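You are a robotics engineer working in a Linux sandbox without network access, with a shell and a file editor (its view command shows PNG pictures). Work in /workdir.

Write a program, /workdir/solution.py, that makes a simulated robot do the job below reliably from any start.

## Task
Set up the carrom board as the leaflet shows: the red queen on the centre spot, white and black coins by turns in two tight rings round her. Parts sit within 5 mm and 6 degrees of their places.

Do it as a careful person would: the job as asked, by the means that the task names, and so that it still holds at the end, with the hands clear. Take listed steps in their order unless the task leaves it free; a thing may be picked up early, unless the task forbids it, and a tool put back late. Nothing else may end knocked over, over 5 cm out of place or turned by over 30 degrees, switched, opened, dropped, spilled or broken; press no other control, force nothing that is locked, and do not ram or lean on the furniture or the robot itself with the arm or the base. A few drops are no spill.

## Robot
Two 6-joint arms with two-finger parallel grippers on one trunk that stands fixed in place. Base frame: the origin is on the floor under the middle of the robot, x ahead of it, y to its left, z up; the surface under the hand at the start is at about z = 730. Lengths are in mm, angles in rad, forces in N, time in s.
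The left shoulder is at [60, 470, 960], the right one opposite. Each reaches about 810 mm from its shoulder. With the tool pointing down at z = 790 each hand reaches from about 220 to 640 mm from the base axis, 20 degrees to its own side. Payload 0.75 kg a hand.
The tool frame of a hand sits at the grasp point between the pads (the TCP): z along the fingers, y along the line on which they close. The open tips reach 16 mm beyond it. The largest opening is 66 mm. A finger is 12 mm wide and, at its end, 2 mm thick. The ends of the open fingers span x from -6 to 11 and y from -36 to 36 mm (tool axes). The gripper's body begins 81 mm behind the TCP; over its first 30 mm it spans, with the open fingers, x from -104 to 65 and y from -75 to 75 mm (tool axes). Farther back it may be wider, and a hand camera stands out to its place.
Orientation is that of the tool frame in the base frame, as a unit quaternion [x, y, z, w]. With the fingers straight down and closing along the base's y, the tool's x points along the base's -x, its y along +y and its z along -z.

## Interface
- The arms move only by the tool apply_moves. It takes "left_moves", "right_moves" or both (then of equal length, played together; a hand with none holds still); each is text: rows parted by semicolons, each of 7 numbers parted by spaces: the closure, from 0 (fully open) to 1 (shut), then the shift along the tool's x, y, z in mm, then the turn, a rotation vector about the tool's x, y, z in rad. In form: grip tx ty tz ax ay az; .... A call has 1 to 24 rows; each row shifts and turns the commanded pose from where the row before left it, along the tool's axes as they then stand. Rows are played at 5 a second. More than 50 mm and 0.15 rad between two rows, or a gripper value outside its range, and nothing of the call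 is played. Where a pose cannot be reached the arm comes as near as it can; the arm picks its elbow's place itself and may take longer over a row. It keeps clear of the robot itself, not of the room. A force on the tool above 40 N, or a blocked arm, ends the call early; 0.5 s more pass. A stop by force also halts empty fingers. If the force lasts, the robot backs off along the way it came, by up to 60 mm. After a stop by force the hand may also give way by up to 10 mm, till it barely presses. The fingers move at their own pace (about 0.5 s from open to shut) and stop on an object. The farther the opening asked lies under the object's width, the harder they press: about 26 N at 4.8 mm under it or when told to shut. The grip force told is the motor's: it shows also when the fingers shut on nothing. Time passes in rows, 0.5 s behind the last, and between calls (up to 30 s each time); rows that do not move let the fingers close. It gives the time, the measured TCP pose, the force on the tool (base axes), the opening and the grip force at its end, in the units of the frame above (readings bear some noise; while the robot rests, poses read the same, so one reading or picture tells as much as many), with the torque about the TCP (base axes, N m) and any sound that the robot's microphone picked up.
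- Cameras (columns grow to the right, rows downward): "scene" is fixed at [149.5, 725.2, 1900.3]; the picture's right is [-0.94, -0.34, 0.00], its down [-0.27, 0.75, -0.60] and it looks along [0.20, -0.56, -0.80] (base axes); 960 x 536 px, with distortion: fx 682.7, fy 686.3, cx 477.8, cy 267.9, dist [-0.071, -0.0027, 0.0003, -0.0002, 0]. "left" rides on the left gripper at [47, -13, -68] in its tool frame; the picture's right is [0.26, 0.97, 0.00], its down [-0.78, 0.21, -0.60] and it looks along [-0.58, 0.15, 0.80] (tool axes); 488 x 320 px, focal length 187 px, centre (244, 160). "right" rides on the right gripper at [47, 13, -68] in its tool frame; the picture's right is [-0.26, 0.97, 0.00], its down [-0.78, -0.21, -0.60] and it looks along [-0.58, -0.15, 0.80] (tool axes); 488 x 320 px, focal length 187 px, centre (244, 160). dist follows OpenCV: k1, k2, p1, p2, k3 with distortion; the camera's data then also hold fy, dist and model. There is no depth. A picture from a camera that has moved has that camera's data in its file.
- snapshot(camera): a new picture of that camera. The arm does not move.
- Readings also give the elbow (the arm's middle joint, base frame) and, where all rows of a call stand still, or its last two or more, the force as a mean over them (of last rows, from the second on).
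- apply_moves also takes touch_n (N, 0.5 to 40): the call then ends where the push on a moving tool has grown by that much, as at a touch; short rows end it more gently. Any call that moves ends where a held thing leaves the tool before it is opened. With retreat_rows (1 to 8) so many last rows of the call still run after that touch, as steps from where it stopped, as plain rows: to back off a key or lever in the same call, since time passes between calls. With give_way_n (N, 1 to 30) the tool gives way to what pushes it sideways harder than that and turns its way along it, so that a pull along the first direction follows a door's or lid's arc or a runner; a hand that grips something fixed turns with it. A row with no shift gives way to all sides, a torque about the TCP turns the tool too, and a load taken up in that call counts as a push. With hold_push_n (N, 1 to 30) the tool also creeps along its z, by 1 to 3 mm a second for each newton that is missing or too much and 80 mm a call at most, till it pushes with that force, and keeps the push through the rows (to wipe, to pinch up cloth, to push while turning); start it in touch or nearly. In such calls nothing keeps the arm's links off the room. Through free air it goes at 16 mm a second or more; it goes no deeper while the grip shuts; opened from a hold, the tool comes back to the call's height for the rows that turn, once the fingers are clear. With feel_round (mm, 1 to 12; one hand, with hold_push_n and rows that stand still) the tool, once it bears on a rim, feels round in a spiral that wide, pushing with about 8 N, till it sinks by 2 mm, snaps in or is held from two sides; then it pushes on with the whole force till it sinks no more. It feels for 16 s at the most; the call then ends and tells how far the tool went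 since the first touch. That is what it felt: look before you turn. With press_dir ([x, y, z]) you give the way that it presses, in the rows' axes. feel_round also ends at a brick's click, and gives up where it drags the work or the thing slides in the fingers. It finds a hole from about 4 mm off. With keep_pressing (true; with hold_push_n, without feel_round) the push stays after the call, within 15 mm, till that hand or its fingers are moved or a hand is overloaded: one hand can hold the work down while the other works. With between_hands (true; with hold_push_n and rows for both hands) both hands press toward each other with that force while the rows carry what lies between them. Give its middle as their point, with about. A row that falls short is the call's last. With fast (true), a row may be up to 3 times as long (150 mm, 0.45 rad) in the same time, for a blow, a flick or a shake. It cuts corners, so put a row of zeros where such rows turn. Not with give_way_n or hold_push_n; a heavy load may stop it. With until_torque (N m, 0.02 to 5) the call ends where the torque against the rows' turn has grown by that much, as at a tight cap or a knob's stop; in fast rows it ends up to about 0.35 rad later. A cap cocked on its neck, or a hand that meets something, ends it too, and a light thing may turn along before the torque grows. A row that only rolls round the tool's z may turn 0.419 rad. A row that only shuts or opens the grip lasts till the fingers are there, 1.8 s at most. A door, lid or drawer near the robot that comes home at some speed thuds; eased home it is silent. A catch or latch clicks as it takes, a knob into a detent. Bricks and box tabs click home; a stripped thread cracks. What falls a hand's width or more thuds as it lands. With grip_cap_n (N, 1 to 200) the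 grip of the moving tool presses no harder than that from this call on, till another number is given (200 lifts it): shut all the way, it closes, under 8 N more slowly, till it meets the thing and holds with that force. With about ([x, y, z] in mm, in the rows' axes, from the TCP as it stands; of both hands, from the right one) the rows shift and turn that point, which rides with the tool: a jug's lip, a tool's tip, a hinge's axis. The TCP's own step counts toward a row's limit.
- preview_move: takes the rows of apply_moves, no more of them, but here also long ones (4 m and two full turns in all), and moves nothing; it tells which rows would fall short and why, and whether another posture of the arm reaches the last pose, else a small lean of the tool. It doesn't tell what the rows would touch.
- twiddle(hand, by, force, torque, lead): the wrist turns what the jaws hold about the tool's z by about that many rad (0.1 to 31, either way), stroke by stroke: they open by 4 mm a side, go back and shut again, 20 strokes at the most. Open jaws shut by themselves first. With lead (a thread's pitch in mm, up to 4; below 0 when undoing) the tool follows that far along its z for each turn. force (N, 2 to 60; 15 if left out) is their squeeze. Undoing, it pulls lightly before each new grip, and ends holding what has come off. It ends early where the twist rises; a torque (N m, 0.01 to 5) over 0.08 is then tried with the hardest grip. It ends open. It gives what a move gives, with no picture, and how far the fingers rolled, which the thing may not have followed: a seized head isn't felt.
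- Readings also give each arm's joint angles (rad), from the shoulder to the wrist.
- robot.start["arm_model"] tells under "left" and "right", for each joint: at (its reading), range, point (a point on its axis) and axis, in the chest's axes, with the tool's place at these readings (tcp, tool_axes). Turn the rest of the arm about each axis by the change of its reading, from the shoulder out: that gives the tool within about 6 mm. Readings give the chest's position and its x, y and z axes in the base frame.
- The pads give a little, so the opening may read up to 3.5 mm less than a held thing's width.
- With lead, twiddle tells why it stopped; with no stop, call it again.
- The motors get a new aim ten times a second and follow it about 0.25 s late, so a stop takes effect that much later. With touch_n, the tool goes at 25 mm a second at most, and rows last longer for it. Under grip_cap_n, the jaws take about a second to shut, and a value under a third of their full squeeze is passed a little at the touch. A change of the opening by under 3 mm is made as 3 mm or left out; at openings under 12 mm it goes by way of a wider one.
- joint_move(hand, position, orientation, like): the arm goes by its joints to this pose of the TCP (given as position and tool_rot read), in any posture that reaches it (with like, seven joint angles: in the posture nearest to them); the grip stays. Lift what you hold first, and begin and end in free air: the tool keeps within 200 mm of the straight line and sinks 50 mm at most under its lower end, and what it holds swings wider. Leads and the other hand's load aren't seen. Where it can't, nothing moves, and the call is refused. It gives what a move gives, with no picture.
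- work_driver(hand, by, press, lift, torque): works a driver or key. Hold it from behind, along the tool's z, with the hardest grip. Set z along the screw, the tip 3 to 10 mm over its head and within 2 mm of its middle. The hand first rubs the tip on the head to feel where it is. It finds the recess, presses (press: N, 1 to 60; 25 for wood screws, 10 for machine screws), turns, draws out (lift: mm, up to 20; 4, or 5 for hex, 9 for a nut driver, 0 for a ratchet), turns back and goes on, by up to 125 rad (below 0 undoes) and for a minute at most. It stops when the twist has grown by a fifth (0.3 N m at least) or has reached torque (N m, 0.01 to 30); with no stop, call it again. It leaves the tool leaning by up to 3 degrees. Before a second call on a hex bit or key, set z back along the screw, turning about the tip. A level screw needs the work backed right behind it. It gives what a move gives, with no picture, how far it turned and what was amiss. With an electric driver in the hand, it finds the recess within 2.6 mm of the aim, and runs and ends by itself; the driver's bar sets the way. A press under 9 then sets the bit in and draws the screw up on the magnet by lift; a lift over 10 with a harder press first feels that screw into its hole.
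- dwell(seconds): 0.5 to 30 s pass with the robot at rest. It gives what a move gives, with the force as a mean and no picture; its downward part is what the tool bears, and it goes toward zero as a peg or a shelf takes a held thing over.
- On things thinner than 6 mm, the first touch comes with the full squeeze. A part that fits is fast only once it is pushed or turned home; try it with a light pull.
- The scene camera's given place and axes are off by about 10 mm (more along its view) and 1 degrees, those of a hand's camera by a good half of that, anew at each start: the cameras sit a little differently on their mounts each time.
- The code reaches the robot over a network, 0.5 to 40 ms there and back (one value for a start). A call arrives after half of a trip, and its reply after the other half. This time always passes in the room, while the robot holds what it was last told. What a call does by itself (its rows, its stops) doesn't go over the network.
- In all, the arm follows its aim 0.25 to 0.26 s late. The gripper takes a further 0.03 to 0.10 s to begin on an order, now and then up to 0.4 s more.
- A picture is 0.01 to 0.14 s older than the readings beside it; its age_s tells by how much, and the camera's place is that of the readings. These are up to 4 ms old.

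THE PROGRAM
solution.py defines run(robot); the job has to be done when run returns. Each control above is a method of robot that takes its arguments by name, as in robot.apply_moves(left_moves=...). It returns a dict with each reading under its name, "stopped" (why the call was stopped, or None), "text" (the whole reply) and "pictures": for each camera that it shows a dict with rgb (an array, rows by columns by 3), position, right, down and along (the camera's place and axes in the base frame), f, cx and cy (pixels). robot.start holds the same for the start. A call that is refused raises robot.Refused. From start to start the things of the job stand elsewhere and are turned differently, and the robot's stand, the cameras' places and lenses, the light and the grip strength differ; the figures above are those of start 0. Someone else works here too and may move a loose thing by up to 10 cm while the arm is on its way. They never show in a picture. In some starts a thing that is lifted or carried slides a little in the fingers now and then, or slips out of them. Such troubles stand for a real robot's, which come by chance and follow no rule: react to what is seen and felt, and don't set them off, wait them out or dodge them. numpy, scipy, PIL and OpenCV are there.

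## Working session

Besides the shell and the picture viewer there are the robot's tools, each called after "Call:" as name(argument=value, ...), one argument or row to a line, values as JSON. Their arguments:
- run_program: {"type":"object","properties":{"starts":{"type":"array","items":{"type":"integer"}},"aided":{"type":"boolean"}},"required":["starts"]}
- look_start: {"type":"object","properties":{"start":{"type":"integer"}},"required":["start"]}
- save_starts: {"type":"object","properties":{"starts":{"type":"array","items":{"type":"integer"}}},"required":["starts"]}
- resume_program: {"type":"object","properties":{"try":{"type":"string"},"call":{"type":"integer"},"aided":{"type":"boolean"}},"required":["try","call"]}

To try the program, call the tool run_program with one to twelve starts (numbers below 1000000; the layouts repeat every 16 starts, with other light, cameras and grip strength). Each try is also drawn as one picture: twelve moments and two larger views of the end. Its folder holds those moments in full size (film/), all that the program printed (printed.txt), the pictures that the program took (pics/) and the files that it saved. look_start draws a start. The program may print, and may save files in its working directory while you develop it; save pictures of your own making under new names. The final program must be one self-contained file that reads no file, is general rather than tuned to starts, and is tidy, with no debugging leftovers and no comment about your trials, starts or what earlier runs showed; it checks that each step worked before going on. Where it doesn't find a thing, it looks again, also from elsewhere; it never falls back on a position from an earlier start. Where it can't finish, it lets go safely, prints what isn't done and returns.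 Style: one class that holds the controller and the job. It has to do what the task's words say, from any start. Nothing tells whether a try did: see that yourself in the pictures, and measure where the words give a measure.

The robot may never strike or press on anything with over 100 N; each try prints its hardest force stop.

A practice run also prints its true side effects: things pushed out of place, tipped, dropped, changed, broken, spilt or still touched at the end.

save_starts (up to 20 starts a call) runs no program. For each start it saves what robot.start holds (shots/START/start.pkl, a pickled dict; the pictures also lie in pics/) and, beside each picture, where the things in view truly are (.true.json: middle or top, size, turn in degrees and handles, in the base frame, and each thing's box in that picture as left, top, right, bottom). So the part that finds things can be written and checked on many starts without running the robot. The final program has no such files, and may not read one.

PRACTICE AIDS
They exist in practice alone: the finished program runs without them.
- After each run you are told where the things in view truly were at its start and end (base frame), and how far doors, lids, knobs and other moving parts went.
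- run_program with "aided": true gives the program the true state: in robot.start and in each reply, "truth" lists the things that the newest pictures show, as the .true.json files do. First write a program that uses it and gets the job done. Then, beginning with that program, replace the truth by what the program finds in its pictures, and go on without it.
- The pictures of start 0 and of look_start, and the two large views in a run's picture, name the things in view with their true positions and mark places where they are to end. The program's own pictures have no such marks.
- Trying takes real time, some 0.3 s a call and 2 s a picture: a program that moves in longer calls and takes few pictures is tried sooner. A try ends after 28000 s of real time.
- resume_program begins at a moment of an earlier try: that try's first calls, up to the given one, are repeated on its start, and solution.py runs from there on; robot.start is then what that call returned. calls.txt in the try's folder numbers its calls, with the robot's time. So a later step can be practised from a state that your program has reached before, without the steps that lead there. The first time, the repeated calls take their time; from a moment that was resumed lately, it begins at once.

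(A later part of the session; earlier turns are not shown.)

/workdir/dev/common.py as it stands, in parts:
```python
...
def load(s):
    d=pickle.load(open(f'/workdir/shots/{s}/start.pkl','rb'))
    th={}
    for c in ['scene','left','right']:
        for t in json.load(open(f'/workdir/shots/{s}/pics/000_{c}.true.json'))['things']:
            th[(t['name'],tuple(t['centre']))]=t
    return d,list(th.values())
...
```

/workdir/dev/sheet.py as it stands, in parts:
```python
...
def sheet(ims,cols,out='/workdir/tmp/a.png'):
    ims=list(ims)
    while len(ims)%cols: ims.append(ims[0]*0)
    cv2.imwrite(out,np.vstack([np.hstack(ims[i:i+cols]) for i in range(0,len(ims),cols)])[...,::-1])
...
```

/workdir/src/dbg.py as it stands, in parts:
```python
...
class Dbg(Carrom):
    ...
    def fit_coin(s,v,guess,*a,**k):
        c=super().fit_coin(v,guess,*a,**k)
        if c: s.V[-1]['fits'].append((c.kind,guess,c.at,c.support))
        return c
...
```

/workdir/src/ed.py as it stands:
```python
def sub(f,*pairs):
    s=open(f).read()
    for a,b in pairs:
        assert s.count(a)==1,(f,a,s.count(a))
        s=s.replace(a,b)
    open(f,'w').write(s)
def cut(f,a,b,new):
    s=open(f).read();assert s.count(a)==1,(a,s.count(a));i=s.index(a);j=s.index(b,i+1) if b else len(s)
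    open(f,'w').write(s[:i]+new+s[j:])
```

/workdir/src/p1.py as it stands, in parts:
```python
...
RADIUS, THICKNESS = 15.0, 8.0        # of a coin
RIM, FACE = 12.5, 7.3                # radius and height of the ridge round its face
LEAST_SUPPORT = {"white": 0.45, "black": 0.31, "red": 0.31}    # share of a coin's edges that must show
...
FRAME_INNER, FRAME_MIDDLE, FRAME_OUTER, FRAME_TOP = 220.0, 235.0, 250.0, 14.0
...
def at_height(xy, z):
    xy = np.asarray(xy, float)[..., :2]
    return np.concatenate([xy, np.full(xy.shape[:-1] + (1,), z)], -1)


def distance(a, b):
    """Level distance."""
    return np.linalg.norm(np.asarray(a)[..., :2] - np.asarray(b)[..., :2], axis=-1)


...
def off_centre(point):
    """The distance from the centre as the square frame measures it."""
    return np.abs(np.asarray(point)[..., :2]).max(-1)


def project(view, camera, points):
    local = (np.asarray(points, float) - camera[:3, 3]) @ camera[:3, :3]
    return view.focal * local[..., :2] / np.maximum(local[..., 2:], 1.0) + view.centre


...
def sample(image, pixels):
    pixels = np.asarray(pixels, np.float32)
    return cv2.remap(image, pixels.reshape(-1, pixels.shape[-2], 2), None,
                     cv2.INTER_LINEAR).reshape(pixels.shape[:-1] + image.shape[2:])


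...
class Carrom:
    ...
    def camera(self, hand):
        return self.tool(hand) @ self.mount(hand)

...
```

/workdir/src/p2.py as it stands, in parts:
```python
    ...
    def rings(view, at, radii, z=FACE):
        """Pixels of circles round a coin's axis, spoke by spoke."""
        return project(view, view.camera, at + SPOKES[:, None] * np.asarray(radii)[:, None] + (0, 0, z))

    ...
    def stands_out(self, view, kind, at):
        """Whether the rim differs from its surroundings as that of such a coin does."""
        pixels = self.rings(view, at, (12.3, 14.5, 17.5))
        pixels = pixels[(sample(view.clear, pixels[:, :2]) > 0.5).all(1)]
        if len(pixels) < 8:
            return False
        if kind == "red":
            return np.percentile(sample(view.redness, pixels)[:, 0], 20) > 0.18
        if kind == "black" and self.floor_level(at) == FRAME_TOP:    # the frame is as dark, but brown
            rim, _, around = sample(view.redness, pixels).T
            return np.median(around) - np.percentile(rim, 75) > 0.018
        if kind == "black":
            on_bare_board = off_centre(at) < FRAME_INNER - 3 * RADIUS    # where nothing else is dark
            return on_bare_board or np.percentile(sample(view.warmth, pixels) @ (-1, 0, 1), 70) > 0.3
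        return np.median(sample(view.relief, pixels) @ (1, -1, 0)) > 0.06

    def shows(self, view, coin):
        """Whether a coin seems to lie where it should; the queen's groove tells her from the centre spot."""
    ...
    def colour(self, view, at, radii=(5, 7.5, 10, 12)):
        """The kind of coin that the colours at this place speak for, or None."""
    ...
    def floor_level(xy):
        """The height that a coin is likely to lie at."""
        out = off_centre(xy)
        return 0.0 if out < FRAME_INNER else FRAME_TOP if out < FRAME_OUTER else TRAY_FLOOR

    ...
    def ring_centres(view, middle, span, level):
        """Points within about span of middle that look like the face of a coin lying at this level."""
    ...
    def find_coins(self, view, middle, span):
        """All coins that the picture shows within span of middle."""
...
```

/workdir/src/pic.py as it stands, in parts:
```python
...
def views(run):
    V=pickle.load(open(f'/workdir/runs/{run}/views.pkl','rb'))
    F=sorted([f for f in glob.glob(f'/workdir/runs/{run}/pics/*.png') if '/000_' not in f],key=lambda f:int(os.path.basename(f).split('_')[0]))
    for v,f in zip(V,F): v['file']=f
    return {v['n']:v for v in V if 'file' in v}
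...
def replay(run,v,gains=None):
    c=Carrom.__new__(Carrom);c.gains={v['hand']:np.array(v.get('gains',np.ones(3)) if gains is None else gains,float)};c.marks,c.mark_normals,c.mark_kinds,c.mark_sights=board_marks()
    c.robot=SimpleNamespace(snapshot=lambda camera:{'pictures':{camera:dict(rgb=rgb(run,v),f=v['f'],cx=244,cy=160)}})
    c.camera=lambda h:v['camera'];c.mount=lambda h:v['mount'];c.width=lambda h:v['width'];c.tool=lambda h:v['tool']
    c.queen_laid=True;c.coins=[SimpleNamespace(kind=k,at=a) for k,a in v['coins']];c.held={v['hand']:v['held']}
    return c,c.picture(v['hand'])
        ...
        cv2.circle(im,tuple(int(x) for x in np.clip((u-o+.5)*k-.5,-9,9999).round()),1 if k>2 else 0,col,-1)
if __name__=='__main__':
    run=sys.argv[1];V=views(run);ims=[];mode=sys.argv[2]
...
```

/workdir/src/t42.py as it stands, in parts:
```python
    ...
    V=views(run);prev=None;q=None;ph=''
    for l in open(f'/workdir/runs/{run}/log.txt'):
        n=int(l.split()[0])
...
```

Call:
run_program(
  starts=[272,288,275,271],
)

```text
start 272: the program ran to its end; ended at 1457 s after 1126 calls; force stops 0; side effects: none; picture: runs/051_start272/film.png
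truly, at the start (base frame, mm): carrom board middle [539.0, -110.0, 744.0], turned -90.0 degrees; red queen middle [526.0, 281.0, 740.0], turned -3.0 degrees; white carrom coin middle [322.0, 228.0, 740.0], turned -3.0 degrees; white carrom coin middle [372.0, 230.0, 740.0], turned -3.0 degrees; white carrom coin middle [425.0, 226.0, 740.0], turned -3.0 degrees; white carrom coin middle [472.0, 226.0, 740.0], turned -3.0 degrees; white carrom coin middle [526.0, 220.0, 740.0], turned -3.0 degrees; white carrom coin middle [326.0, 289.0, 740.0], turned -3.0 degrees; white carrom coin middle [378.0, 287.0, 740.0], turned -3.0 degrees; white carrom coin middle [426.0, 283.0, 740.0], turned -3.0 degrees; white carrom coin middle [477.0, 283.0, 740.0], turned -3.0 degrees; black carrom coin middle [331.0, -532.0, 740.0], turned 6.0 degrees; black carrom coin middle [384.0, -524.0, 740.0], turned 6.0 degrees; black carrom coin middle [434.0, -518.0, 740.0], turned 6.0 degrees; black carrom coin middle [482.0, -511.0, 740.0], turned 6.0 degrees; black carrom coin middle [531.0, -507.0, 740.0], turned 6.0 degrees
truly, at the end (base frame, mm): carrom board middle [540.0, -110.0, 744.0], turned -90.0 degrees; red queen middle [539.0, -110.0, 748.0], turned -43.0 degrees; white carrom coin middle [510.0, -163.0, 748.0], turned -10.0 degrees; white carrom coin middle [478.0, -110.0, 748.0], turned -21.0 degrees; white carrom coin middle [524.0, -82.0, 748.0], turned -23.0 degrees; white carrom coin middle [509.0, -55.0, 748.0], turned -44.0 degrees; white carrom coin middle [571.0, -56.0, 748.0], turned -44.0 degrees; white carrom coin middle [572.0, -164.0, 748.0], turned -11.0 degrees; white carrom coin middle [525.0, -137.0, 748.0], turned -16.0 degrees; white carrom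 coin middle [571.0, -110.0, 748.0], turned -43.0 degrees; white carrom coin middle [601.0, -110.0, 748.0], turned -40.0 degrees; black carrom coin middle [494.0, -136.0, 748.0], turned 11.0 degrees; black carrom coin middle [509.0, -110.0, 748.0], turned 23.0 degrees; black carrom coin middle [540.0, -163.0, 748.0], turned 24.0 degrees; black carrom coin middle [585.0, -83.0, 748.0], turned 29.0 degrees; black carrom coin middle [556.0, -135.0, 748.0], turned 38.0 degrees
[ 324.5 -610.8  756.2] 8.594366926962348
[ 430.  -600.1  756.2] 9.178516580867601
[ 529.1 -587.3  756.2] 16.935335896913468
dropped at call 93
Beginning anew: a black coin is no longer where it was seen.
Beginning anew: a black coin is no longer where it was seen.
Beginning anew: a black coin is no longer where it was seen.
Beginning anew: a black coin is no longer where it was seen.
Beginning anew: a black coin is no longer where it was seen.
Beginning anew: a black coin is no longer where it was seen.
Beginning anew: a black coin is no longer where it was seen.
Beginning anew: a black coin is no longer where it was seen.
Beginning anew: a black coin is no longer where it was seen.
Beginning anew: a black coin is no longer where it was seen.
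Beginning anew: a black coin is no longer where it was seen.
Beginning anew: a black coin is no longer where it was seen.
The board is set up; no coin is more than 1.5 mm off.
calls 1126 real 865 err w0.5 b0.8 b0.9 b0.8 w0.4 w1.5 w0.5 w1.3 r0.3 b0.5 b1.2 b0.8 b0.8 w0.6 w0.3 w1.1 b0.6 b0.1 w0.5 | search52 search54 search93 search105 recover210 search215 recover500 recover533 recover545 recover557 search562 recover569 drag575 search617 26

start 288: the program ran to its end; ended at 1541 s after 1200 calls; force stops 1, the hardest at 42 N; side effects: none; picture: runs/051_start288/film.png
truly, at the start (base frame, mm): carrom board middle [539.0, -110.0, 744.0], turned -90.0 degrees; red queen middle [526.0, 281.0, 740.0], turned -3.0 degrees; white carrom coin middle [322.0, 228.0, 740.0], turned -3.0 degrees; white carrom coin middle [372.0, 230.0, 740.0], turned -3.0 degrees; white carrom coin middle [425.0, 226.0, 740.0], turned -3.0 degrees; white carrom coin middle [472.0, 226.0, 740.0], turned -3.0 degrees; white carrom coin middle [526.0, 220.0, 740.0], turned -3.0 degrees; white carrom coin middle [326.0, 289.0, 740.0], turned -3.0 degrees; white carrom coin middle [378.0, 287.0, 740.0], turned -3.0 degrees; white carrom coin middle [426.0, 283.0, 740.0], turned -3.0 degrees; white carrom coin middle [477.0, 283.0, 740.0], turned -3.0 degrees; black carrom coin middle [331.0, -532.0, 740.0], turned 6.0 degrees; black carrom coin middle [384.0, -524.0, 740.0], turned 6.0 degrees; black carrom coin middle [434.0, -518.0, 740.0], turned 6.0 degrees; black carrom coin middle [482.0, -511.0, 740.0], turned 6.0 degrees; black carrom coin middle [531.0, -507.0, 740.0], turned 6.0 degrees
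truly, at the end (base frame, mm): carrom board middle [540.0, -109.0, 744.0], turned -90.0 degrees; red queen middle [539.0, -108.0, 748.0], turned -42.0 degrees; white carrom coin middle [510.0, -164.0, 748.0], turned -5.0 degrees; white carrom coin middle [479.0, -111.0, 748.0], turned 11.0 degrees; white carrom coin middle [572.0, -110.0, 748.0], turned -23.0 degrees; white carrom coin middle [508.0, -56.0, 748.0], turned -44.0 degrees; white carrom coin middle [571.0, -55.0, 748.0], turned -44.0 degrees; white carrom coin middle [572.0, -163.0, 748.0], turned -9.0 degrees; white carrom coin middle [525.0, -136.0, 748.0], turned -11.0 degrees; white carrom coin middle [526.0, -82.0, 748.0], turned -45.0 degrees; white carrom coin middle [602.0, -108.0, 748.0], turned -43.0 degrees; black carrom coin middle [495.0, -137.0, 748.0], turned 14.0 degrees; black carrom coin middle [494.0, -83.0, 748.0], turned 22.0 degrees; black carrom coin middle [556.0, -135.0, 748.0], turned 22.0 degrees; black carrom coin middle [586.0, -83.0, 748.0], turned 37.0 degrees; black carrom coin middle [541.0, -162.0, 748.0], turned 29.0 degrees
[ 325.9 -609.4  755.7] 8.594366926962348
[ 431.1 -599.4  755.7] 9.109486643119654
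[ 530.7 -586.3  755.7] 16.97188496218001
dropped at call 102
Beginning anew: the fingers did not get down round a black coin.
Beginning anew: the fingers did not get down round a black coin.
Beginning anew: a black coin is no longer where it was seen.
Beginning anew: a black coin is no longer where it was seen.
Beginning anew: the fingers did not get down round a black coin.
Beginning anew: the right arm: stopped in row 6 (right hand): the force on the tool passed its limit at 42 N (the readings are from after the stop); the commanded pose is now the measured one.
Beginning anew: the fingers missed a black coin.
The board is set up; no coin is more than 1.9 mm off.
calls 1200 real 960 err w0.9 b0.8 b1.9 b0.8 w1.4 w0.9 w1.0 w1.8 r1.5 b0.4 b0.8 b0.5 b1.2 w0.4 w1.8 w1.0 b1.3 b1.3 w1.3 | search52 search54 search102 search114 recover222 search227 recover484 recover543 recover557 search562 recover571 recover582 drag590 search632 19

start 275: the program ran to its end; ended at 1047 s after 766 calls; force stops 0; side effects: none; picture: runs/051_start275/film.png
truly, at the start (base frame, mm): carrom board middle [538.0, -97.0, 744.0], turned -90.0 degrees; red queen middle [550.0, 295.0, 740.0], turned -3.0 degrees; white carrom coin middle [345.0, 243.0, 740.0], turned -3.0 degrees; white carrom coin middle [396.0, 244.0, 740.0], turned -3.0 degrees; white carrom coin middle [449.0, 240.0, 740.0], turned -3.0 degrees; white carrom coin middle [496.0, 240.0, 740.0], turned -3.0 degrees; white carrom coin middle [549.0, 234.0, 740.0], turned -3.0 degrees; white carrom coin middle [350.0, 304.0, 740.0], turned -3.0 degrees; white carrom coin middle [402.0, 301.0, 740.0], turned -3.0 degrees; white carrom coin middle [450.0, 297.0, 740.0], turned -3.0 degrees; white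 carrom coin middle [501.0, 297.0, 740.0], turned -3.0 degrees; black carrom coin middle [327.0, -482.0, 740.0], turned -1.0 degrees; black carrom coin middle [381.0, -481.0, 740.0], turned -1.0 degrees; black carrom coin middle [431.0, -481.0, 740.0], turned -1.0 degrees; black carrom coin middle [479.0, -480.0, 740.0], turned -1.0 degrees; black carrom coin middle [529.0, -483.0, 740.0], turned -1.0 degrees
truly, at the end (base frame, mm): carrom board middle [539.0, -96.0, 744.0], turned -90.0 degrees; red queen middle [539.0, -95.0, 748.0], turned -50.0 degrees; white carrom coin middle [346.0, 243.0, 740.0], turned -3.0 degrees; white carrom coin middle [524.0, -70.0, 748.0], turned -10.0 degrees; white carrom coin middle [509.0, -43.0, 748.0], turned -30.0 degrees; white carrom coin middle [496.0, 239.0, 740.0], turned -3.0 degrees; white carrom coin middle [572.0, -43.0, 748.0], turned -41.0 degrees; white carrom coin middle [571.0, -95.0, 748.0], turned -23.0 degrees; white carrom coin middle [601.0, -97.0, 748.0], turned -40.0 degrees; white carrom coin middle [502.0, 297.0, 740.0], turned -3.0 degrees; black carrom coin middle [342.0, -558.0, 734.0], turned -25.0 degrees; black carrom coin middle [585.0, -123.0, 748.0], turned 3.0 degrees; black carrom coin middle [448.0, -558.0, 734.0], turned -17.0 degrees; black carrom coin middle [539.0, -42.0, 748.0], turned 22.0 degrees; black carrom coin middle [544.0, -557.0, 734.0], turned -11.0 degrees; black carrom coin middle [509.0, -97.0, 748.0], turned -10.0 degrees
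[ 331.  -561.4  755. ] 32.85953464191359
[ 438.4 -563.2  755. ] 31.938710681526132
[ 534.3 -561.1  755. ] 23.80610632229485
dropped at call 105
Beginning anew: a black coin is no longer where it was seen.
Beginning anew: a black coin is no longer where it was seen.
Beginning anew: a black coin is no longer where it was seen.
Beginning anew: a black coin is no longer where it was seen.
Beginning anew: a black coin is no longer where it was seen.
Beginning anew: a black coin is no longer where it was seen.
Beginning anew: a black coin is no longer where it was seen.
Beginning anew: a black coin is no longer where it was seen.
Beginning anew: a black coin is no longer where it was seen.
Beginning anew: a black coin is no longer where it was seen.
Beginning anew: a black coin is no longer where it was seen.
Beginning anew: a black coin is no longer where it was seen.
Beginning anew: a black coin is no longer where it was seen.
Beginning anew: a black coin is no longer where it was seen.
Beginning anew: a black coin is no longer where it was seen.
Giving up: a black coin cannot be picked up.
Not done: the black coin at [ 15. -27.] mm from the centre spot.
Not done: the white coin at [-15. -27.] mm from the centre spot.
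Not done: the white coin at [-62.   0.] mm from the centre spot.
Not done: the white coin at [ 31. -53.] mm from the centre spot.
Not done: the black coin at [-46. -27.] mm from the centre spot.
Not done: the black coin at [ -0. -53.] mm from the centre spot.
Not done: the white coin at [-31. -53.] mm from the centre spot.
calls 766 real 626 err w2.1 b0.8 b0.4 b0.6 w0.6 w0.6 w1.6 w0.9 r1.5 b0.3 b0.4 b0.7 - - - - - - - | search52 search60 search105 search119 recover202 recover536 search541 recover547 recover555 search560 recover568 search573 recover580 drag586 28

start 271: the program ran to its end; ended at 1031 s after 783 calls; force stops 0; side effects: none; picture: runs/051_start271/film.png
truly, at the start (base frame, mm): carrom board middle [540.0, -90.0, 744.0], turned -91.0 degrees; red queen middle [537.0, 311.0, 740.0], turned -2.0 degrees; white carrom coin middle [335.0, 254.0, 740.0], turned -2.0 degrees; white carrom coin middle [385.0, 256.0, 740.0], turned -2.0 degrees; white carrom coin middle [438.0, 254.0, 740.0], turned -2.0 degrees; white carrom coin middle [485.0, 255.0, 740.0], turned -2.0 degrees; white carrom coin middle [538.0, 250.0, 740.0], turned -2.0 degrees; white carrom coin middle [337.0, 315.0, 740.0], turned -2.0 degrees; white carrom coin middle [389.0, 314.0, 740.0], turned -2.0 degrees; white carrom coin middle [437.0, 311.0, 740.0], turned -2.0 degrees; white carrom coin middle [488.0, 312.0, 740.0], turned -2.0 degrees; black carrom coin middle [339.0, -485.0, 740.0], turned -1.0 degrees; black carrom coin middle [393.0, -484.0, 740.0], turned -1.0 degrees; black carrom coin middle [443.0, -484.0, 740.0], turned -1.0 degrees; black carrom coin middle [491.0, -482.0, 740.0], turned -1.0 degrees; black carrom coin middle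 [540.0, -484.0, 740.0], turned -1.0 degrees
truly, at the end (base frame, mm): carrom board middle [542.0, -87.0, 744.0], turned -91.0 degrees; red queen middle [542.0, -86.0, 748.0], turned -47.0 degrees; white carrom coin middle [510.0, -138.0, 748.0], turned 0.0 degrees; white carrom coin middle [480.0, -85.0, 748.0], turned -15.0 degrees; white carrom coin middle [573.0, -87.0, 748.0], turned -26.0 degrees; white carrom coin middle [603.0, -88.0, 748.0], turned -44.0 degrees; white carrom coin middle [574.0, -33.0, 748.0], turned -45.0 degrees; white carrom coin middle [571.0, -141.0, 748.0], turned -9.0 degrees; white carrom coin middle [526.0, -112.0, 748.0], turned -23.0 degrees; white carrom coin middle [527.0, -60.0, 748.0], turned -47.0 degrees; white carrom coin middle [512.0, -32.0, 748.0], turned -41.0 degrees; black carrom coin middle [540.0, -140.0, 748.0], turned 1.0 degrees; black carrom coin middle [558.0, -60.0, 748.0], turned 5.0 degrees; black carrom coin middle [556.0, -115.0, 748.0], turned 17.0 degrees; black carrom coin middle [496.0, -59.0, 748.0], turned 21.0 degrees; black carrom coin middle [589.0, -62.0, 748.0], turned 29.0 degrees
[ 341.4 -565.6  755.8] 35.13825741649424
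[ 446.6 -567.9  755.8] 32.90184093756431
[ 547.  -565.4  755.8] 23.499676119577785
dropped at call 99
Beginning anew: the left arm: stopped in row 10 (left hand): the held thing left the tool; the commanded pose is now the measured one.
The board is set up; no coin is more than 1.7 mm off.
calls 783 real 612 err w1.6 b0.8 b0.6 b0.7 w0.2 w1.2 w1.1 w0.1 r0.8 b1.3 b0.2 b0.6 b1.0 w1.0 w1.1 w0.5 b0.6 b0.5 w1.7 | search52 search54 search99 search115 recover729 5
```

```bash
cd /workdir/src && R=051_start275; grep -B2 RECOVER /workdir/runs/$R/log.txt | grep look | sed -E 's/ +/ /g' | cut -c1-70 | head -20; N=$(grep RECOVER /workdir/runs/$R/log.txt | cut -d' ' -f1 | head -6 | tr '\n' ' '); echo $N; python3 pic.py $R mo $N
```

```text
202 look 0 heel [ -95.4 -465.2 -17.5] [ 31.7 18.9] corr [ 0. 0. 0.]
536 look 0 heel [ -8.9 -464.4 14.5] [ 25.1 19.8] corr [ 0. 0. 0.]
547 look 0 heel [-207.8 -470.2 16.7] [ 29.5 21.1] corr [ 0. 0. 0.]
555 look 0 heel [ -9.6 -468.8 20.7] [ 30.7 19.9] corr [ 0. 0. 0.]
568 look 0 heel [ -97.3 -469.4 -6.8] [ 30. 19.4] corr [ 0. 0. 0.]
580 look 0 heel [-203. -467.8 -5.7] [ 30.6 19.6] corr [ 0. 0. 0.]
588 look 0 heel [ -12.5 -466.3 15. ] [ 22.2 19.6] corr [ 0. 0. 0.]
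685 look 0 heel [-108. -473. 15.6] [ 29.7 19.9] corr [ 0. 0. 0.]
694 look 0 heel [ -2.7 -463.5 4. ] [ 25.2 19.6] corr [ 0. 0. 0.]
701 look 0 heel [-105.9 -470.5 17.9] [ 30. 20.8] corr [ 0. 0. 0.]
708 look 0 heel [-101.6 -468.6 17. ] [ 29.9 20.8] corr [ 0. 0. 0.]
715 look 0 heel [ -8.7 -466.1 15.8] [ 31.1 20.2] corr [ 0. 0. 0.]
722 look 0 heel [ -17.2 -471.1 21.1] [ 21.8 19.6] corr [ 0. 0. 0.]
729 look 0 heel [ -14. -470.8 16.5] [ 24.6 20.3] corr [ 0. 0. 0.]
738 look 0 heel [ -4.2 -466.3 1.2] [ 31.8 19.5] corr [ 0. 0. 0.]
202 536 547 555 568 580
```

View /workdir/tmp/a.png

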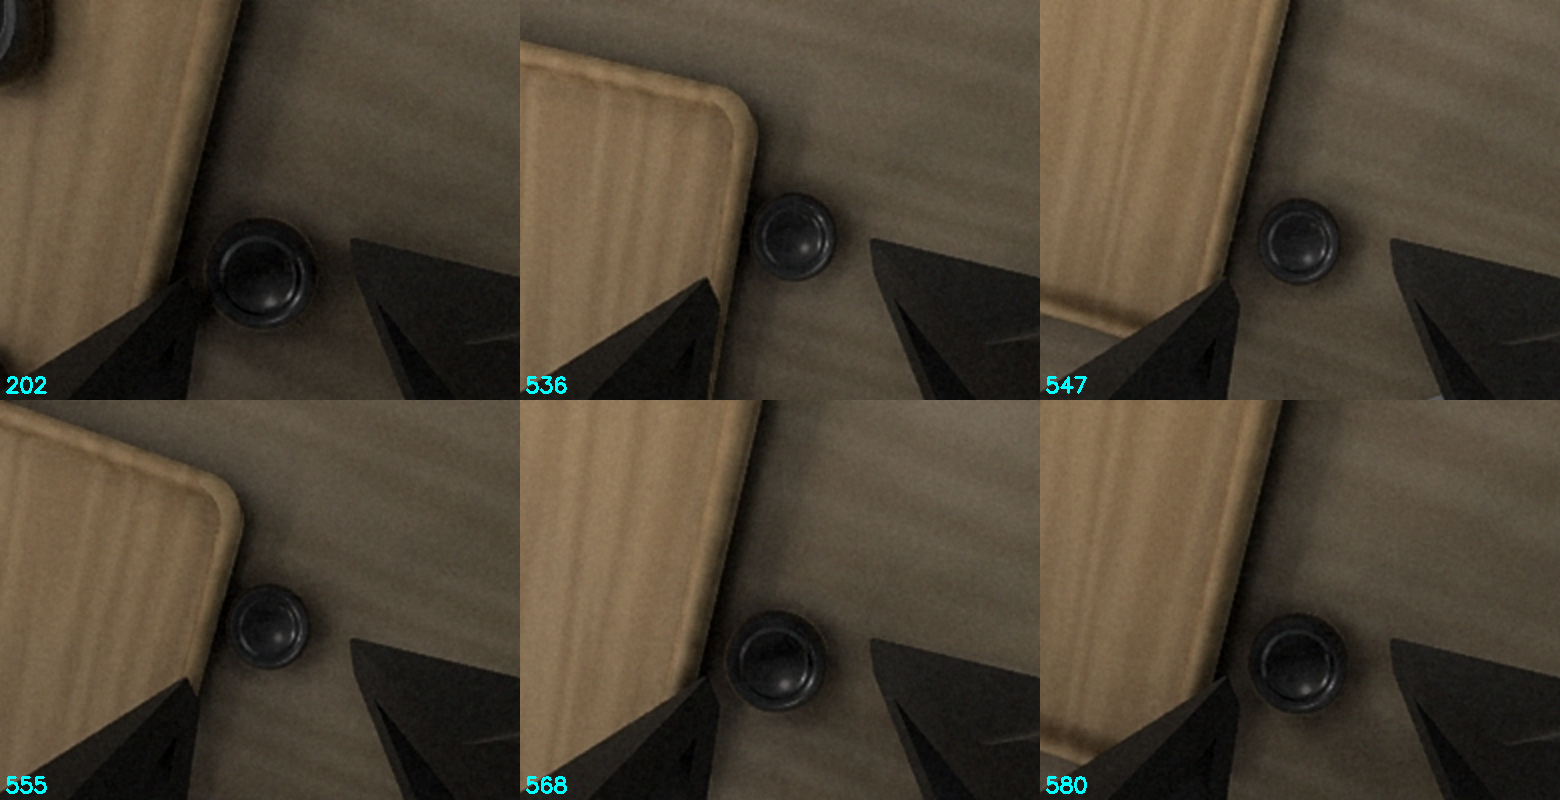

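```bash
cd /workdir/src && cat > t58.py <<'E'
import sys;sys.argv=['x']
from pic import *
for run in ('051_start275','051_start272','051_start288','050_start265'):
    V=views(run)
    N=[int(l.split()[0]) for l in open(f'/workdir/runs/{run}/log.txt') if 'RECOVER' in l]
    for n in N:
        if n not in V or 'refit' not in V[n]: continue
        v=V[n];c,view=replay(run,v);kind,at,_=v['refit']
        faces=c.ring_centres(view,at,14,c.floor_level(at))
        out=[]
        for f in faces:
            g=at_height(f,c.floor_level(f))
            if distance(g,at)>14: continue
            so=c.stands_out;c.stands_out=lambda *a:True
            coin=c.fit_coin(view,g,2.0);c.stands_out=so
            if coin:
                px=c.rings(view,coin.at,(12.3,14.5,17.5));px=px[(sample(view.clear,px[:,:2])>0.5).all(1)]
                w=sample(view.warmth,px);r=sample(view.redness,px);l=sample(view.relief,px)
                out.append('sup %.2f dw70 %.2f w_in %.2f dred %.3f drel %.2f z %.0f'%(coin.support,np.percentile(w@(-1,0,1),70),np.median(w[:,0]),np.median(r[:,2])-np.percentile(r[:,0],75),np.median(l@(-1,0,1)),coin.at[2]))
            else: out.append('nofit '+str(c.colour(view,g)))
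        print(run[-3:],n,kind,c.colour(view,at),out)
E
python3 t58.py
```

```text
275 202 black black ['sup 0.52 dw70 0.24 w_in 0.12 dred -0.004 drel 0.20 z -7', 'sup 0.34 dw70 0.20 w_in 0.16 dred 0.000 drel 0.33 z -7', 'nofit black']
275 536 black black ['nofit black']
275 547 black black ['nofit black', 'nofit black', 'nofit black']
275 555 black black ['nofit black', 'sup 0.43 dw70 0.30 w_in 0.05 dred 0.034 drel 0.16 z -11', 'nofit black']
275 568 black black ['sup 0.39 dw70 0.24 w_in 0.06 dred 0.004 drel 0.18 z -8', 'sup 0.36 dw70 0.20 w_in 0.14 dred -0.001 drel 0.39 z -9']
275 580 black black ['sup 0.40 dw70 0.24 w_in 0.11 dred -0.001 drel 0.17 z -6', 'nofit black', 'nofit black']
275 588 black black ['sup 0.35 dw70 0.29 w_in 0.06 dred 0.037 drel -0.06 z -10', 'nofit black', 'nofit black']
275 685 black black ['sup 0.34 dw70 0.23 w_in 0.06 dred 0.016 drel -0.11 z -9', 'nofit black', 'sup 0.28 dw70 0.23 w_in 0.04 dred 0.006 drel 0.39 z -9', 'nofit black', 'nofit black']
275 694 black black ['sup 0.41 dw70 0.28 w_in 0.07 dred 0.018 drel 0.13 z -10', 'nofit black']
275 701 black black ['sup 0.36 dw70 0.25 w_in 0.08 dred 0.016 drel 0.03 z -9', 'sup 0.35 dw70 0.23 w_in 0.14 dred 0.005 drel 0.41 z -8']
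275 708 black black ['sup 0.39 dw70 0.29 w_in 0.07 dred 0.024 drel 0.18 z -8', 'sup 0.34 dw70 0.22 w_in 0.12 dred -0.006 drel 0.41 z -8']
275 715 black black ['sup 0.35 dw70 0.22 w_in 0.11 dred 0.014 drel 0.35 z -8', 'nofit black']
275 722 black black ['sup 0.50 dw70 0.29 w_in 0.06 dred 0.035 drel 0.07 z -11', 'nofit black']
275 729 black black ['sup 0.43 dw70 0.29 w_in 0.05 dred 0.041 drel 0.09 z -12', 'sup 0.35 dw70 0.23 w_in 0.12 dred 0.008 drel 0.38 z -8']
275 738 black black ['sup 0.38 dw70 0.28 w_in 0.07 dred 0.024 drel 0.20 z -11', 'nofit black']
272 210 black black ['sup 0.48 dw70 0.25 w_in 0.08 dred -0.000 drel 0.22 z -9', 'sup 0.35 dw70 0.22 w_in 0.18 dred 0.003 drel 0.36 z -7', 'nofit black']
272 500 black black ['sup 0.40 dw70 0.23 w_in 0.19 dred 0.000 drel 0.13 z -7', 'sup 0.36 dw70 0.25 w_in 0.19 dred 0.003 drel 0.32 z -8', 'nofit black']
272 533 black black ['sup 0.47 dw70 0.27 w_in 0.08 dred 0.003 drel 0.04 z -9', 'sup 0.33 dw70 0.22 w_in 0.17 dred 0.001 drel 0.41 z -7']
272 545 black black ['sup 0.46 dw70 0.26 w_in 0.08 dred 0.003 drel 0.14 z -10', 'sup 0.34 dw70 0.21 w_in 0.18 dred 0.001 drel 0.29 z -7']
272 557 black black ['sup 0.53 dw70 0.23 w_in 0.08 dred -0.002 drel 0.23 z -10', 'sup 0.33 dw70 0.23 w_in 0.14 dred 0.003 drel 0.40 z -7']
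272 569 black black ['sup 0.47 dw70 0.26 w_in 0.09 dred 0.001 drel 0.05 z -9', 'nofit black']
272 878 black black ['sup 0.47 dw70 0.24 w_in 0.08 dred -0.000 drel 0.15 z -9', 'sup 0.38 dw70 0.23 w_in 0.16 dred 0.003 drel 0.37 z -7', 'nofit black']
272 890 black black ['nofit black', 'sup 0.38 dw70 0.25 w_in 0.07 dred 0.014 drel 0.17 z -11']
272 967 black black ['sup 0.49 dw70 0.26 w_in 0.09 dred 0.007 drel 0.10 z -8', 'sup 0.33 dw70 0.20 w_in 0.19 dred 0.003 drel 0.36 z -5', 'nofit black']
272 979 black black ['sup 0.50 dw70 0.23 w_in 0.08 dred 0.004 drel 0.16 z -9', 'nofit black']
272 1015 black black ['nofit black', 'nofit black']
272 1027 black black ['sup 0.49 dw70 0.22 w_in 0.08 dred 0.002 drel 0.19 z -10', 'nofit black']
288 543 black black ['sup 0.46 dw70 0.29 w_in 0.10 dred 0.008 drel 0.14 z -7', 'nofit black']
288 557 black black ['sup 0.40 dw70 0.29 w_in 0.11 dred -0.001 drel 0.34 z -8']
265 766 black black ['sup 0.42 dw70 0.29 w_in 0.12 dred 0.010 drel 0.05 z -7', 'nofit black', 'nofit black']
265 808 black black ['sup 0.50 dw70 0.26 w_in 0.14 dred 0.004 drel 0.09 z -8', 'nofit black']
```

```bash
cd /workdir/src && cat > t59.py <<'E'
import sys;sys.argv=['x']
from pic import *
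ims=[[],[],[],[]]
for run,n in (('051_start275',202),('051_start275',547),('051_start272',545),('051_start288',557),('050_start265',808),('051_start275',172),('051_start275',187)):
    V=views(run)
    while n not in V: n+=1
    v=V[n];c,view=replay(run,v)
    r,g,b=cv2.split(view.image);w=np.minimum(r-b,2.2*(g-b).clip(0)+8)
    ratio=w/(r+25);ratio/=np.percentile(ratio,85)
    cr=lambda a:cv2.resize(np.uint8(np.clip(a,0,255))[70:190,185:305],None,fx=2.2,fy=2.2,interpolation=cv2.INTER_CUBIC)
    G=lambda a:np.dstack([cr(a)]*3)
    ims[0].append(cr(view.image*2));ims[1].append(G(view.warmth*255));ims[2].append(G(ratio*255));ims[3].append(G((view.relief-3.2)*140))
sheet(sum(ims,[]),len(ims[0]))
E
python3 t59.py
```

```text
(no output)
```

View /workdir/tmp/a.png

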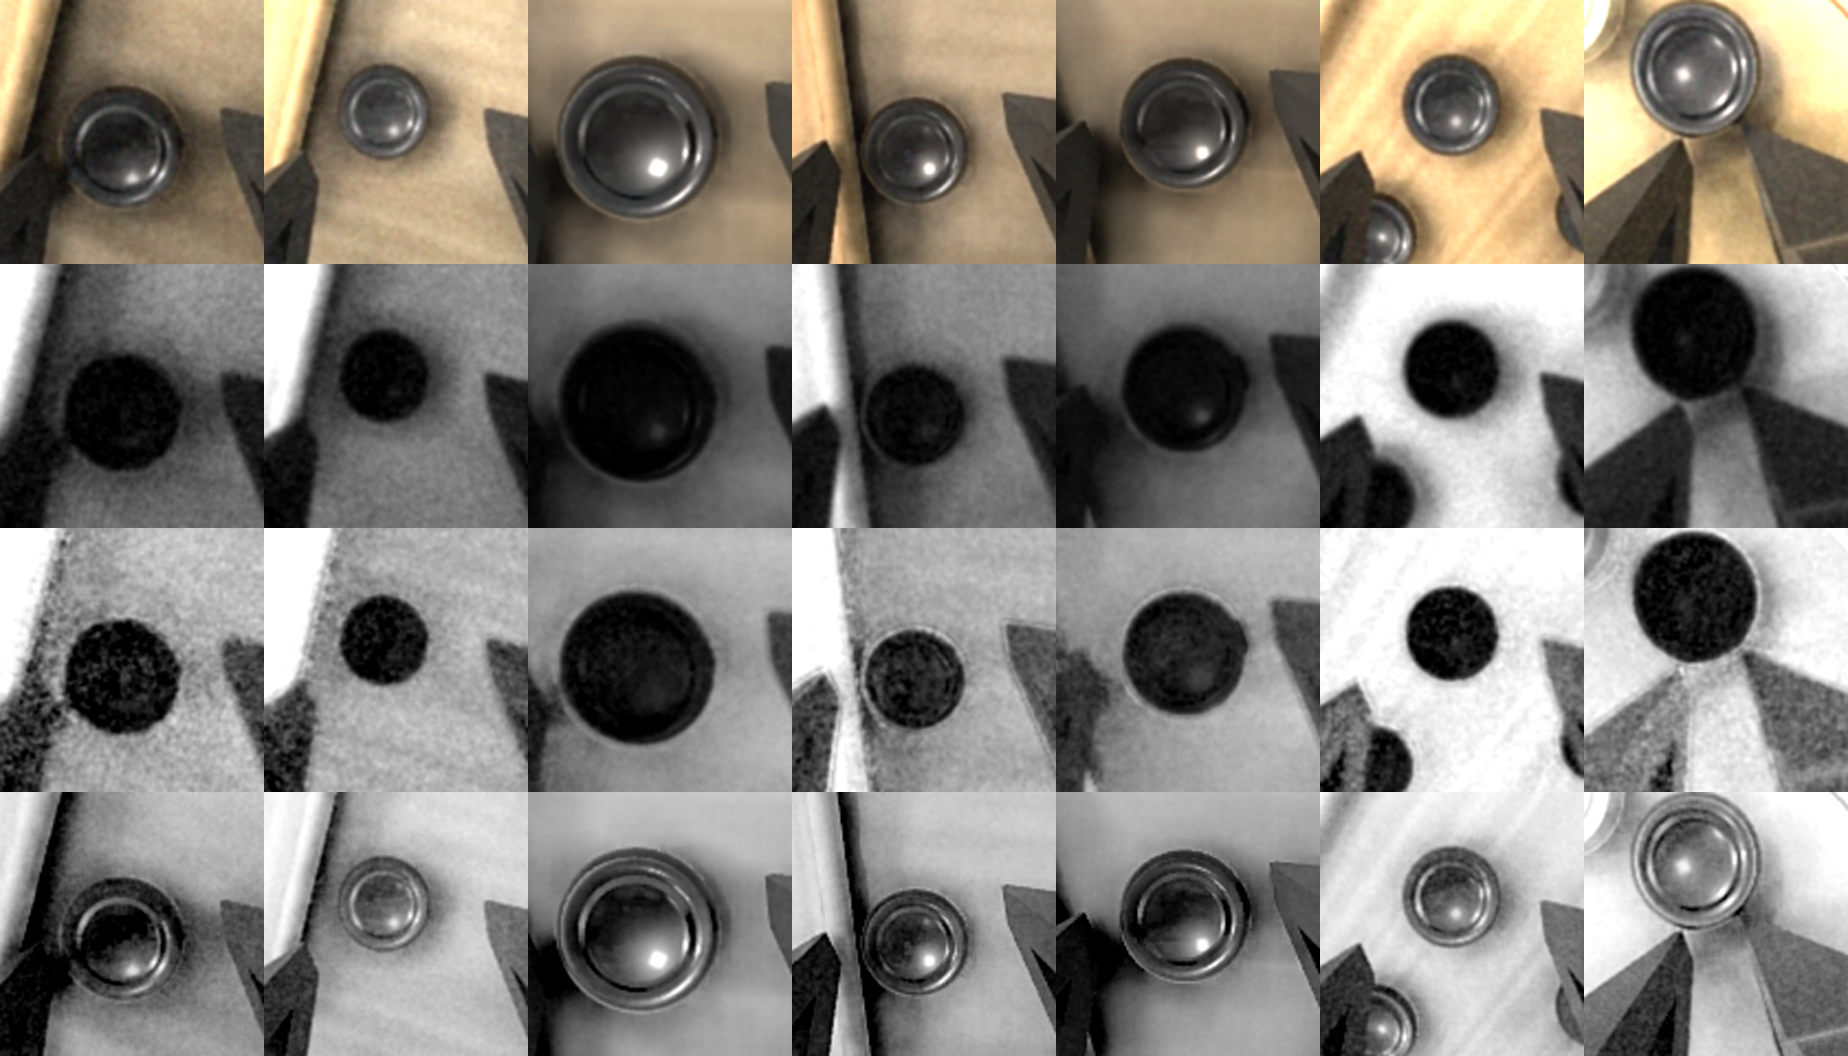

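```bash
cd /workdir/src && python3 - <<'E'
import glob,pickle,os,collections
for f in sorted(glob.glob('/workdir/runs/*/views.pkl')):
    run=f.split('/')[-2]
    try: V=pickle.load(open(f,'rb'))
    except Exception as e: continue
    t=sum(1 for v in V if v.get('truth'))
    if t: print(run,len(V),t,'gains' in V[0],len(glob.glob(os.path.dirname(f)+'/pics/*.png')),end=' | ')
E
echo; df -h /workdir | tail -1; ls /workdir/runs | sed 's/_.*//' | uniq -c | tail -22 | tr '\n' ' '; sed -n 1,30p t55.py | cut -c1-200
```

```text
014_start3 126 126 False 129 | 014_start9 108 108 False 111 | 016_start2 248 248 False 251 | 016_start6 455 455 False 458 | 016_start8 459 459 False 462 | 016_start9 288 288 False 291 | 017_start16 150 150 False 153 | 017_start19 147 147 False 150 | 018_start0 240 240 False 243 | 018_start1 251 251 False 254 | 018_start3 249 249 False 252 | 018_start4 330 330 False 333 | 018_start6 262 262 False 265 | 018_start8 239 239 False 242 | 019_start10 145 145 False 148 | 019_start4 143 143 False 146 | 019_start5 146 146 False 149 | 019_start7 136 136 False 139 | 021_start14 313 313 False 316 | 021_start15 344 344 False 347 | 021_start2 829 829 False 832 | 021_start22 456 456 False 459 | 021_start24 519 519 False 522 | 021_start9 348 348 False 351 | 
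/dev/vda        252G   15G   67G  18% /
      8 024       7 030       1 031       5 032       8 033       6 034      12 035       8 036       6 037       6 038       8 039       1 041       8 042       4 043       4 044       3 045       1 046       1 047       4 048       3 049       4 050       4 051 import re,glob,numpy as np,collections
D=collections.defaultdict(list)
for f in glob.glob('/workdir/runs/03[5679]_*/log.txt'):
    seq=None
    for l in open(f):
        if ' PICK ' in l: seq=[] if ' up ' not in l else None
        elif seq is not None and ' coin ' in l:
            seq.append([float(x) for x in re.search(r'rel \[(.*?)\]',l).group(1).split()])
        elif seq is not None and 'opening' in l:
            w=float(l.split()[4])
            if 24<w<31.5:
                for k,s in enumerate(seq[2:]): D[k].append(s[2])
            seq=None
        elif 'RECOVER' in l: seq=None
for k,v in D.items(): print(k,len(v),np.sort(v)[:8],np.percentile(v,[1,10,50,90]).round(1))
```

```bash
cd /workdir/src && cat > t60.py <<'E'
import sys,random;ARG=sys.argv[1:];sys.argv=['x']
from pic import *
def tint(view,k=25):
    r,g,b=cv2.split(view.image);w=np.minimum(r-b,2.2*(g-b).clip(0)+8)/(r+k)
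    return w/max(np.percentile(w,85),0.2)
if __name__=='__main__':
  part=int(ARG[0]);random.seed(1)
  runs=[os.path.basename(os.path.dirname(f)) for f in sorted(glob.glob('/workdir/runs/*/views.pkl'))]
  runs=[r for r in runs if r[:3] in('036','038','039','042','048','050','051')][part::2]
  R=[]
  for run in runs:
    V=views(run)
    notes=[n for n in V if 'note' in V[n]];refits=[n for n in V if 'refit' in V[n] and V[n]['refit'][0]!='white']
    off=[n for n in notes if off_centre(V[n]['note'][0])>100];on=[n for n in notes if n not in off]
    roff=[n for n in refits if off_centre(V[n]['refit'][1])>200];ron=[n for n in refits if n not in roff]
    pick=lambda L,k:random.sample(L,min(k,len(L)))
    for n in pick(off,14)+pick(on,3)+pick(roff,25)+pick(ron,12):
        v=V[n];c,view=replay(run,v);res=[]
        for mode in 'AB':
            if mode=='B': view.warmth=tint(view)
            if 'note' in v: F=[k for k in c.find_coins(view,*v['note']) if k.support>LEAST_SUPPORT[k.kind]]
            else:
                kind,at,_=v['refit'];F=[f for f in c.find_coins(view,at,14)+[c.fit_coin(view,at,2.0)] if f and f.kind==kind]
                F=sorted(F,key=lambda f:-f.support)[:1]
            res.append([(k.kind,k.at,k.support) for k in F])
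        R.append((run,n,'note' if 'note' in v else 'refit',v.get('refit'),*res))
  pickle.dump(R,open(f'/workdir/tmp/ab{part}.pkl','wb'))
E
export OMP_NUM_THREADS=1 OPENBLAS_NUM_THREADS=1; (timeout 560 python3 t60.py 0 & timeout 560 python3 t60.py 1; wait); ls -la /workdir/tmp/ab*.pkl
cat > t61.py <<'E'
import pickle,numpy as np,collections
np.set_printoptions(precision=2,suppress=True)
R=sum([pickle.load(open(f'/workdir/tmp/ab{k}.pkl','rb')) for k in (0,1)],[])
D=collections.defaultdict(list);only={'A':[],'B':[]}
zone=lambda at:'board' if abs(at[:2]).max()<220 else 'frame' if abs(at[:2]).max()<250 else 'off'
for run,n,t,ref,A,B in R:
    for k,at,s in A:
        m=[b for b in B if b[0]==k and np.linalg.norm(b[1][:2]-at[:2])<8]
        if m: D[t,zone(at),k].append([np.linalg.norm(m[0][1][:2]-at[:2]),m[0][1][2]-at[2],s,m[0][2]])
        else: only['A'].append((run,n,t,k,at,s))
    for k,at,s in B:
        if not [a for a in A if a[0]==k and np.linalg.norm(a[1][:2]-at[:2])<8]: only['B'].append((run,n,t,k,at,s))
for k,v in sorted(D.items()):
    v=np.array(v);print(k,len(v),'dxy',np.percentile(v[:,0],[50,95,100]),'dz',np.percentile(v[:,1],[5,50,95]),'supA',np.percentile(v[:,2],[5,50]),'supB',np.percentile(v[:,3],[5,50]))
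for m in 'AB': print(m,sorted(collections.Counter((x[2],zone(x[4]),x[3]) for x in only[m]).items()))
pickle.dump(only,open('/workdir/tmp/only.pkl','wb'))
E
python3 t61.py
```

```text
-rw-r--r-- 1 agent agent 409956 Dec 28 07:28 /workdir/tmp/ab0.pkl
-rw-r--r-- 1 agent agent 413635 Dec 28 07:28 /workdir/tmp/ab1.pkl
('note', 'board', 'black') 574 dxy [0.2  0.78 4.07] dz [-0.09  0.01  0.07] supA [0.47 0.7 ] supB [0.34 0.48]
('note', 'board', 'red') 75 dxy [0.   0.25 0.8 ] dz [-0.  0.  0.] supA [0.56 0.85] supB [0.55 0.85]
('note', 'board', 'white') 570 dxy [0.   0.   0.34] dz [0. 0. 0.] supA [0.55 0.88] supB [0.55 0.88]
('note', 'frame', 'black') 31 dxy [0.34 1.85 7.02] dz [-0.07  0.    0.06] supA [0.37 0.47] supB [0.35 0.44]
('note', 'frame', 'red') 1 dxy [0.17 0.17 0.17] dz [-0.01 -0.01 -0.01] supA [0.4 0.4] supB [0.5 0.5]
('note', 'frame', 'white') 38 dxy [0.   0.   0.01] dz [0. 0. 0.] supA [0.55 0.78] supB [0.55 0.78]
('note', 'off', 'black') 475 dxy [1.03 3.22 6.59] dz [-5.29  2.34  8.79] supA [0.43 0.69] supB [0.33 0.41]
('note', 'off', 'red') 66 dxy [0.56 1.59 2.03] dz [-0.43  0.81  2.51] supA [0.37 0.71] supB [0.33 0.59]
('note', 'off', 'white') 877 dxy [0.   0.03 0.92] dz [-0.    0.    0.01] supA [0.53 0.88] supB [0.53 0.88]
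('refit', 'board', 'black') 416 dxy [0.28 0.68 4.2 ] dz [-0.27 -0.01  0.19] supA [0.55 0.72] supB [0.38 0.58]
('refit', 'board', 'red') 86 dxy [0.06 0.39 1.01] dz [-0.03  0.    0.14] supA [0.51 0.76] supB [0.48 0.7 ]
('refit', 'frame', 'black') 44 dxy [0.37 0.8  1.6 ] dz [-0.07  0.02  0.13] supA [0.38 0.47] supB [0.36 0.45]
('refit', 'frame', 'red') 10 dxy [0.1  0.31 0.38] dz [-0.09 -0.02  0.05] supA [0.42 0.52] supB [0.62 0.72]
('refit', 'off', 'black') 846 dxy [0.59 1.22 3.8 ] dz [-4.88 -3.08 -1.16] supA [0.62 0.72] supB [0.64 0.75]
('refit', 'off', 'red') 98 dxy [0.09 0.45 0.71] dz [-1.22 -0.31  0.14] supA [0.77 0.88] supB [0.8 0.9]
A [(('note', 'board', 'black'), 71), (('note', 'frame', 'black'), 6), (('note', 'off', 'black'), 118), (('note', 'off', 'red'), 1), (('note', 'off', 'white'), 8), (('refit', 'board', 'black'), 3), (('refit', 'frame', 'black'), 1), (('refit', 'off', 'black'), 1)]
B [(('note', 'frame', 'black'), 3), (('note', 'frame', 'red'), 3), (('note', 'off', 'black'), 28), (('note', 'off', 'red'), 1), (('note', 'off', 'white'), 11), (('refit', 'board', 'black'), 1), (('refit', 'frame', 'black'), 1), (('refit', 'off', 'black'), 17), (('refit', 'off', 'red'), 1)]
```

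```bash
cd /workdir/src && cp p2.py old/p2_051.py && cp p4.py old/p4_051.py && python3 - <<'E'
from ed import sub
sub('p2.py',('''            on_bare_board = off_centre(at) < FRAME_INNER - 3 * RADIUS    # where nothing else is dark
            return on_bare_board or np.percentile(sample(view.warmth, pixels) @ (-1, 0, 1), 70) > 0.3
''','''            on_bare_board = off_centre(at) < FRAME_INNER - 3 * RADIUS    # where nothing else is dark
            rim, _, around = sample(view.warmth, pixels).T
            enough = np.clip(0.6 * np.percentile(around, 70), 0.18, 0.3)    # the table is greyer than the trays
            return on_bare_board or np.percentile(around - rim, 70) > enough
'''))
E
cat > t62.py <<'E'
import sys,random;ARG=sys.argv[1:];sys.argv=['x']
from pic import *
import types
NEW=Carrom
g={};exec(open('p1.py').read()+open('old/p2_051.py').read()+open('p3.py').read()+open('old/p4_051.py').read(),g);OLD=g['Carrom']
part=int(ARG[0]);random.seed(1)
runs=[os.path.basename(os.path.dirname(f)) for f in sorted(glob.glob('/workdir/runs/*/views.pkl'))]
runs=[r for r in runs if r[:3] in('036','037','038','039','042','043','048','050','051')][part::2]
R=[]
for run in runs:
    V=views(run)
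    off=[n for n in V if 'note' in V[n] and off_centre(V[n]['note'][0])>100]
    roff=[n for n in V if 'refit' in V[n] and V[n]['refit'][0]=='black' and off_centre(V[n]['refit'][1])>250]
    pick=lambda L,k:random.sample(L,min(k,len(L)))
    for n in pick(off,45)+pick(roff,200 if run[:2]=='05' else 25):
        v=V[n];c,view=replay(run,v);res=[]
        for cls in (OLD,NEW):
            c.__class__=cls
            if 'note' in v: F=[k for k in c.find_coins(view,*v['note']) if k.support>LEAST_SUPPORT[k.kind]]
            else:
                kind,at,_=v['refit'];F=[f for f in c.find_coins(view,at,14)+[c.fit_coin(view,at,2.0)] if f and f.kind==kind]
                F=sorted(F,key=lambda f:-f.support)[:1]
            res.append([(k.kind,k.at,k.support) for k in F])
        R.append((run,n,'note' if 'note' in v else 'refit',v.get('refit'),*res))
pickle.dump(R,open(f'/workdir/tmp/ab{part}.pkl','wb'))
E
cat > t63.py <<'E'
import sys;ARG=sys.argv[1:];sys.argv=['x']
from pic import *
only=pickle.load(open('/workdir/tmp/only.pkl','rb'));ims=[];VV={}
for run,n,t,k,at,s in [x for x in only[ARG[0]] if x[2]==ARG[1]][:60]:
    if run not in VV: VV[run]=views(run)
    v=VV[run][n];c,view=replay(run,v);u=project(view,view.camera,at+(0,0,FACE));r=int(2.4*15*v['f']/np.linalg.norm(view.camera[:3,3]-at))
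    im=cv2.resize(cv2.getRectSubPix(np.uint8(np.clip(view.image*1.5,0,255)),(2*r,2*r),tuple(map(float,u))),(150,150),interpolation=cv2.INTER_CUBIC)
    cv2.putText(im,'%s %d'%(run[-3:],n),(2,12),0,0.45,(0,255,255),1);cv2.putText(im,'%.2f z%.0f'%(s,at[2]),(2,145),0,0.45,(0,255,255),1);ims.append(im)
sheet(ims,10)
E
export OMP_NUM_THREADS=1 OPENBLAS_NUM_THREADS=1; (timeout 560 python3 t62.py 0 & timeout 560 python3 t62.py 1; wait); python3 t61.py | grep -v white; python3 t63.py B note
```

```text
('note', 'board', 'black') 176 dxy [0. 0. 0.] dz [0. 0. 0.] supA [0.35 0.53] supB [0.35 0.53]
('note', 'board', 'red') 15 dxy [0. 0. 0.] dz [0. 0. 0.] supA [0.58 0.88] supB [0.58 0.88]
('note', 'frame', 'black') 88 dxy [0. 0. 0.] dz [0. 0. 0.] supA [0.33 0.47] supB [0.33 0.47]
('note', 'frame', 'red') 10 dxy [0. 0. 0.] dz [0. 0. 0.] supA [0.37 0.43] supB [0.37 0.43]
('note', 'off', 'black') 1394 dxy [0. 0. 0.] dz [0. 0. 0.] supA [0.38 0.68] supB [0.38 0.68]
('note', 'off', 'red') 159 dxy [0. 0. 0.] dz [0. 0. 0.] supA [0.36 0.72] supB [0.36 0.72]
('refit', 'frame', 'black') 1 dxy [0. 0. 0.] dz [0. 0. 0.] supA [0.55 0.55] supB [0.55 0.55]
('refit', 'off', 'black') 1443 dxy [0.   0.   0.59] dz [0. 0. 0.] supA [0.62 0.72] supB [0.62 0.72]
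A []
B [(('note', 'off', 'black'), 44), (('refit', 'off', 'black'), 45)]
```

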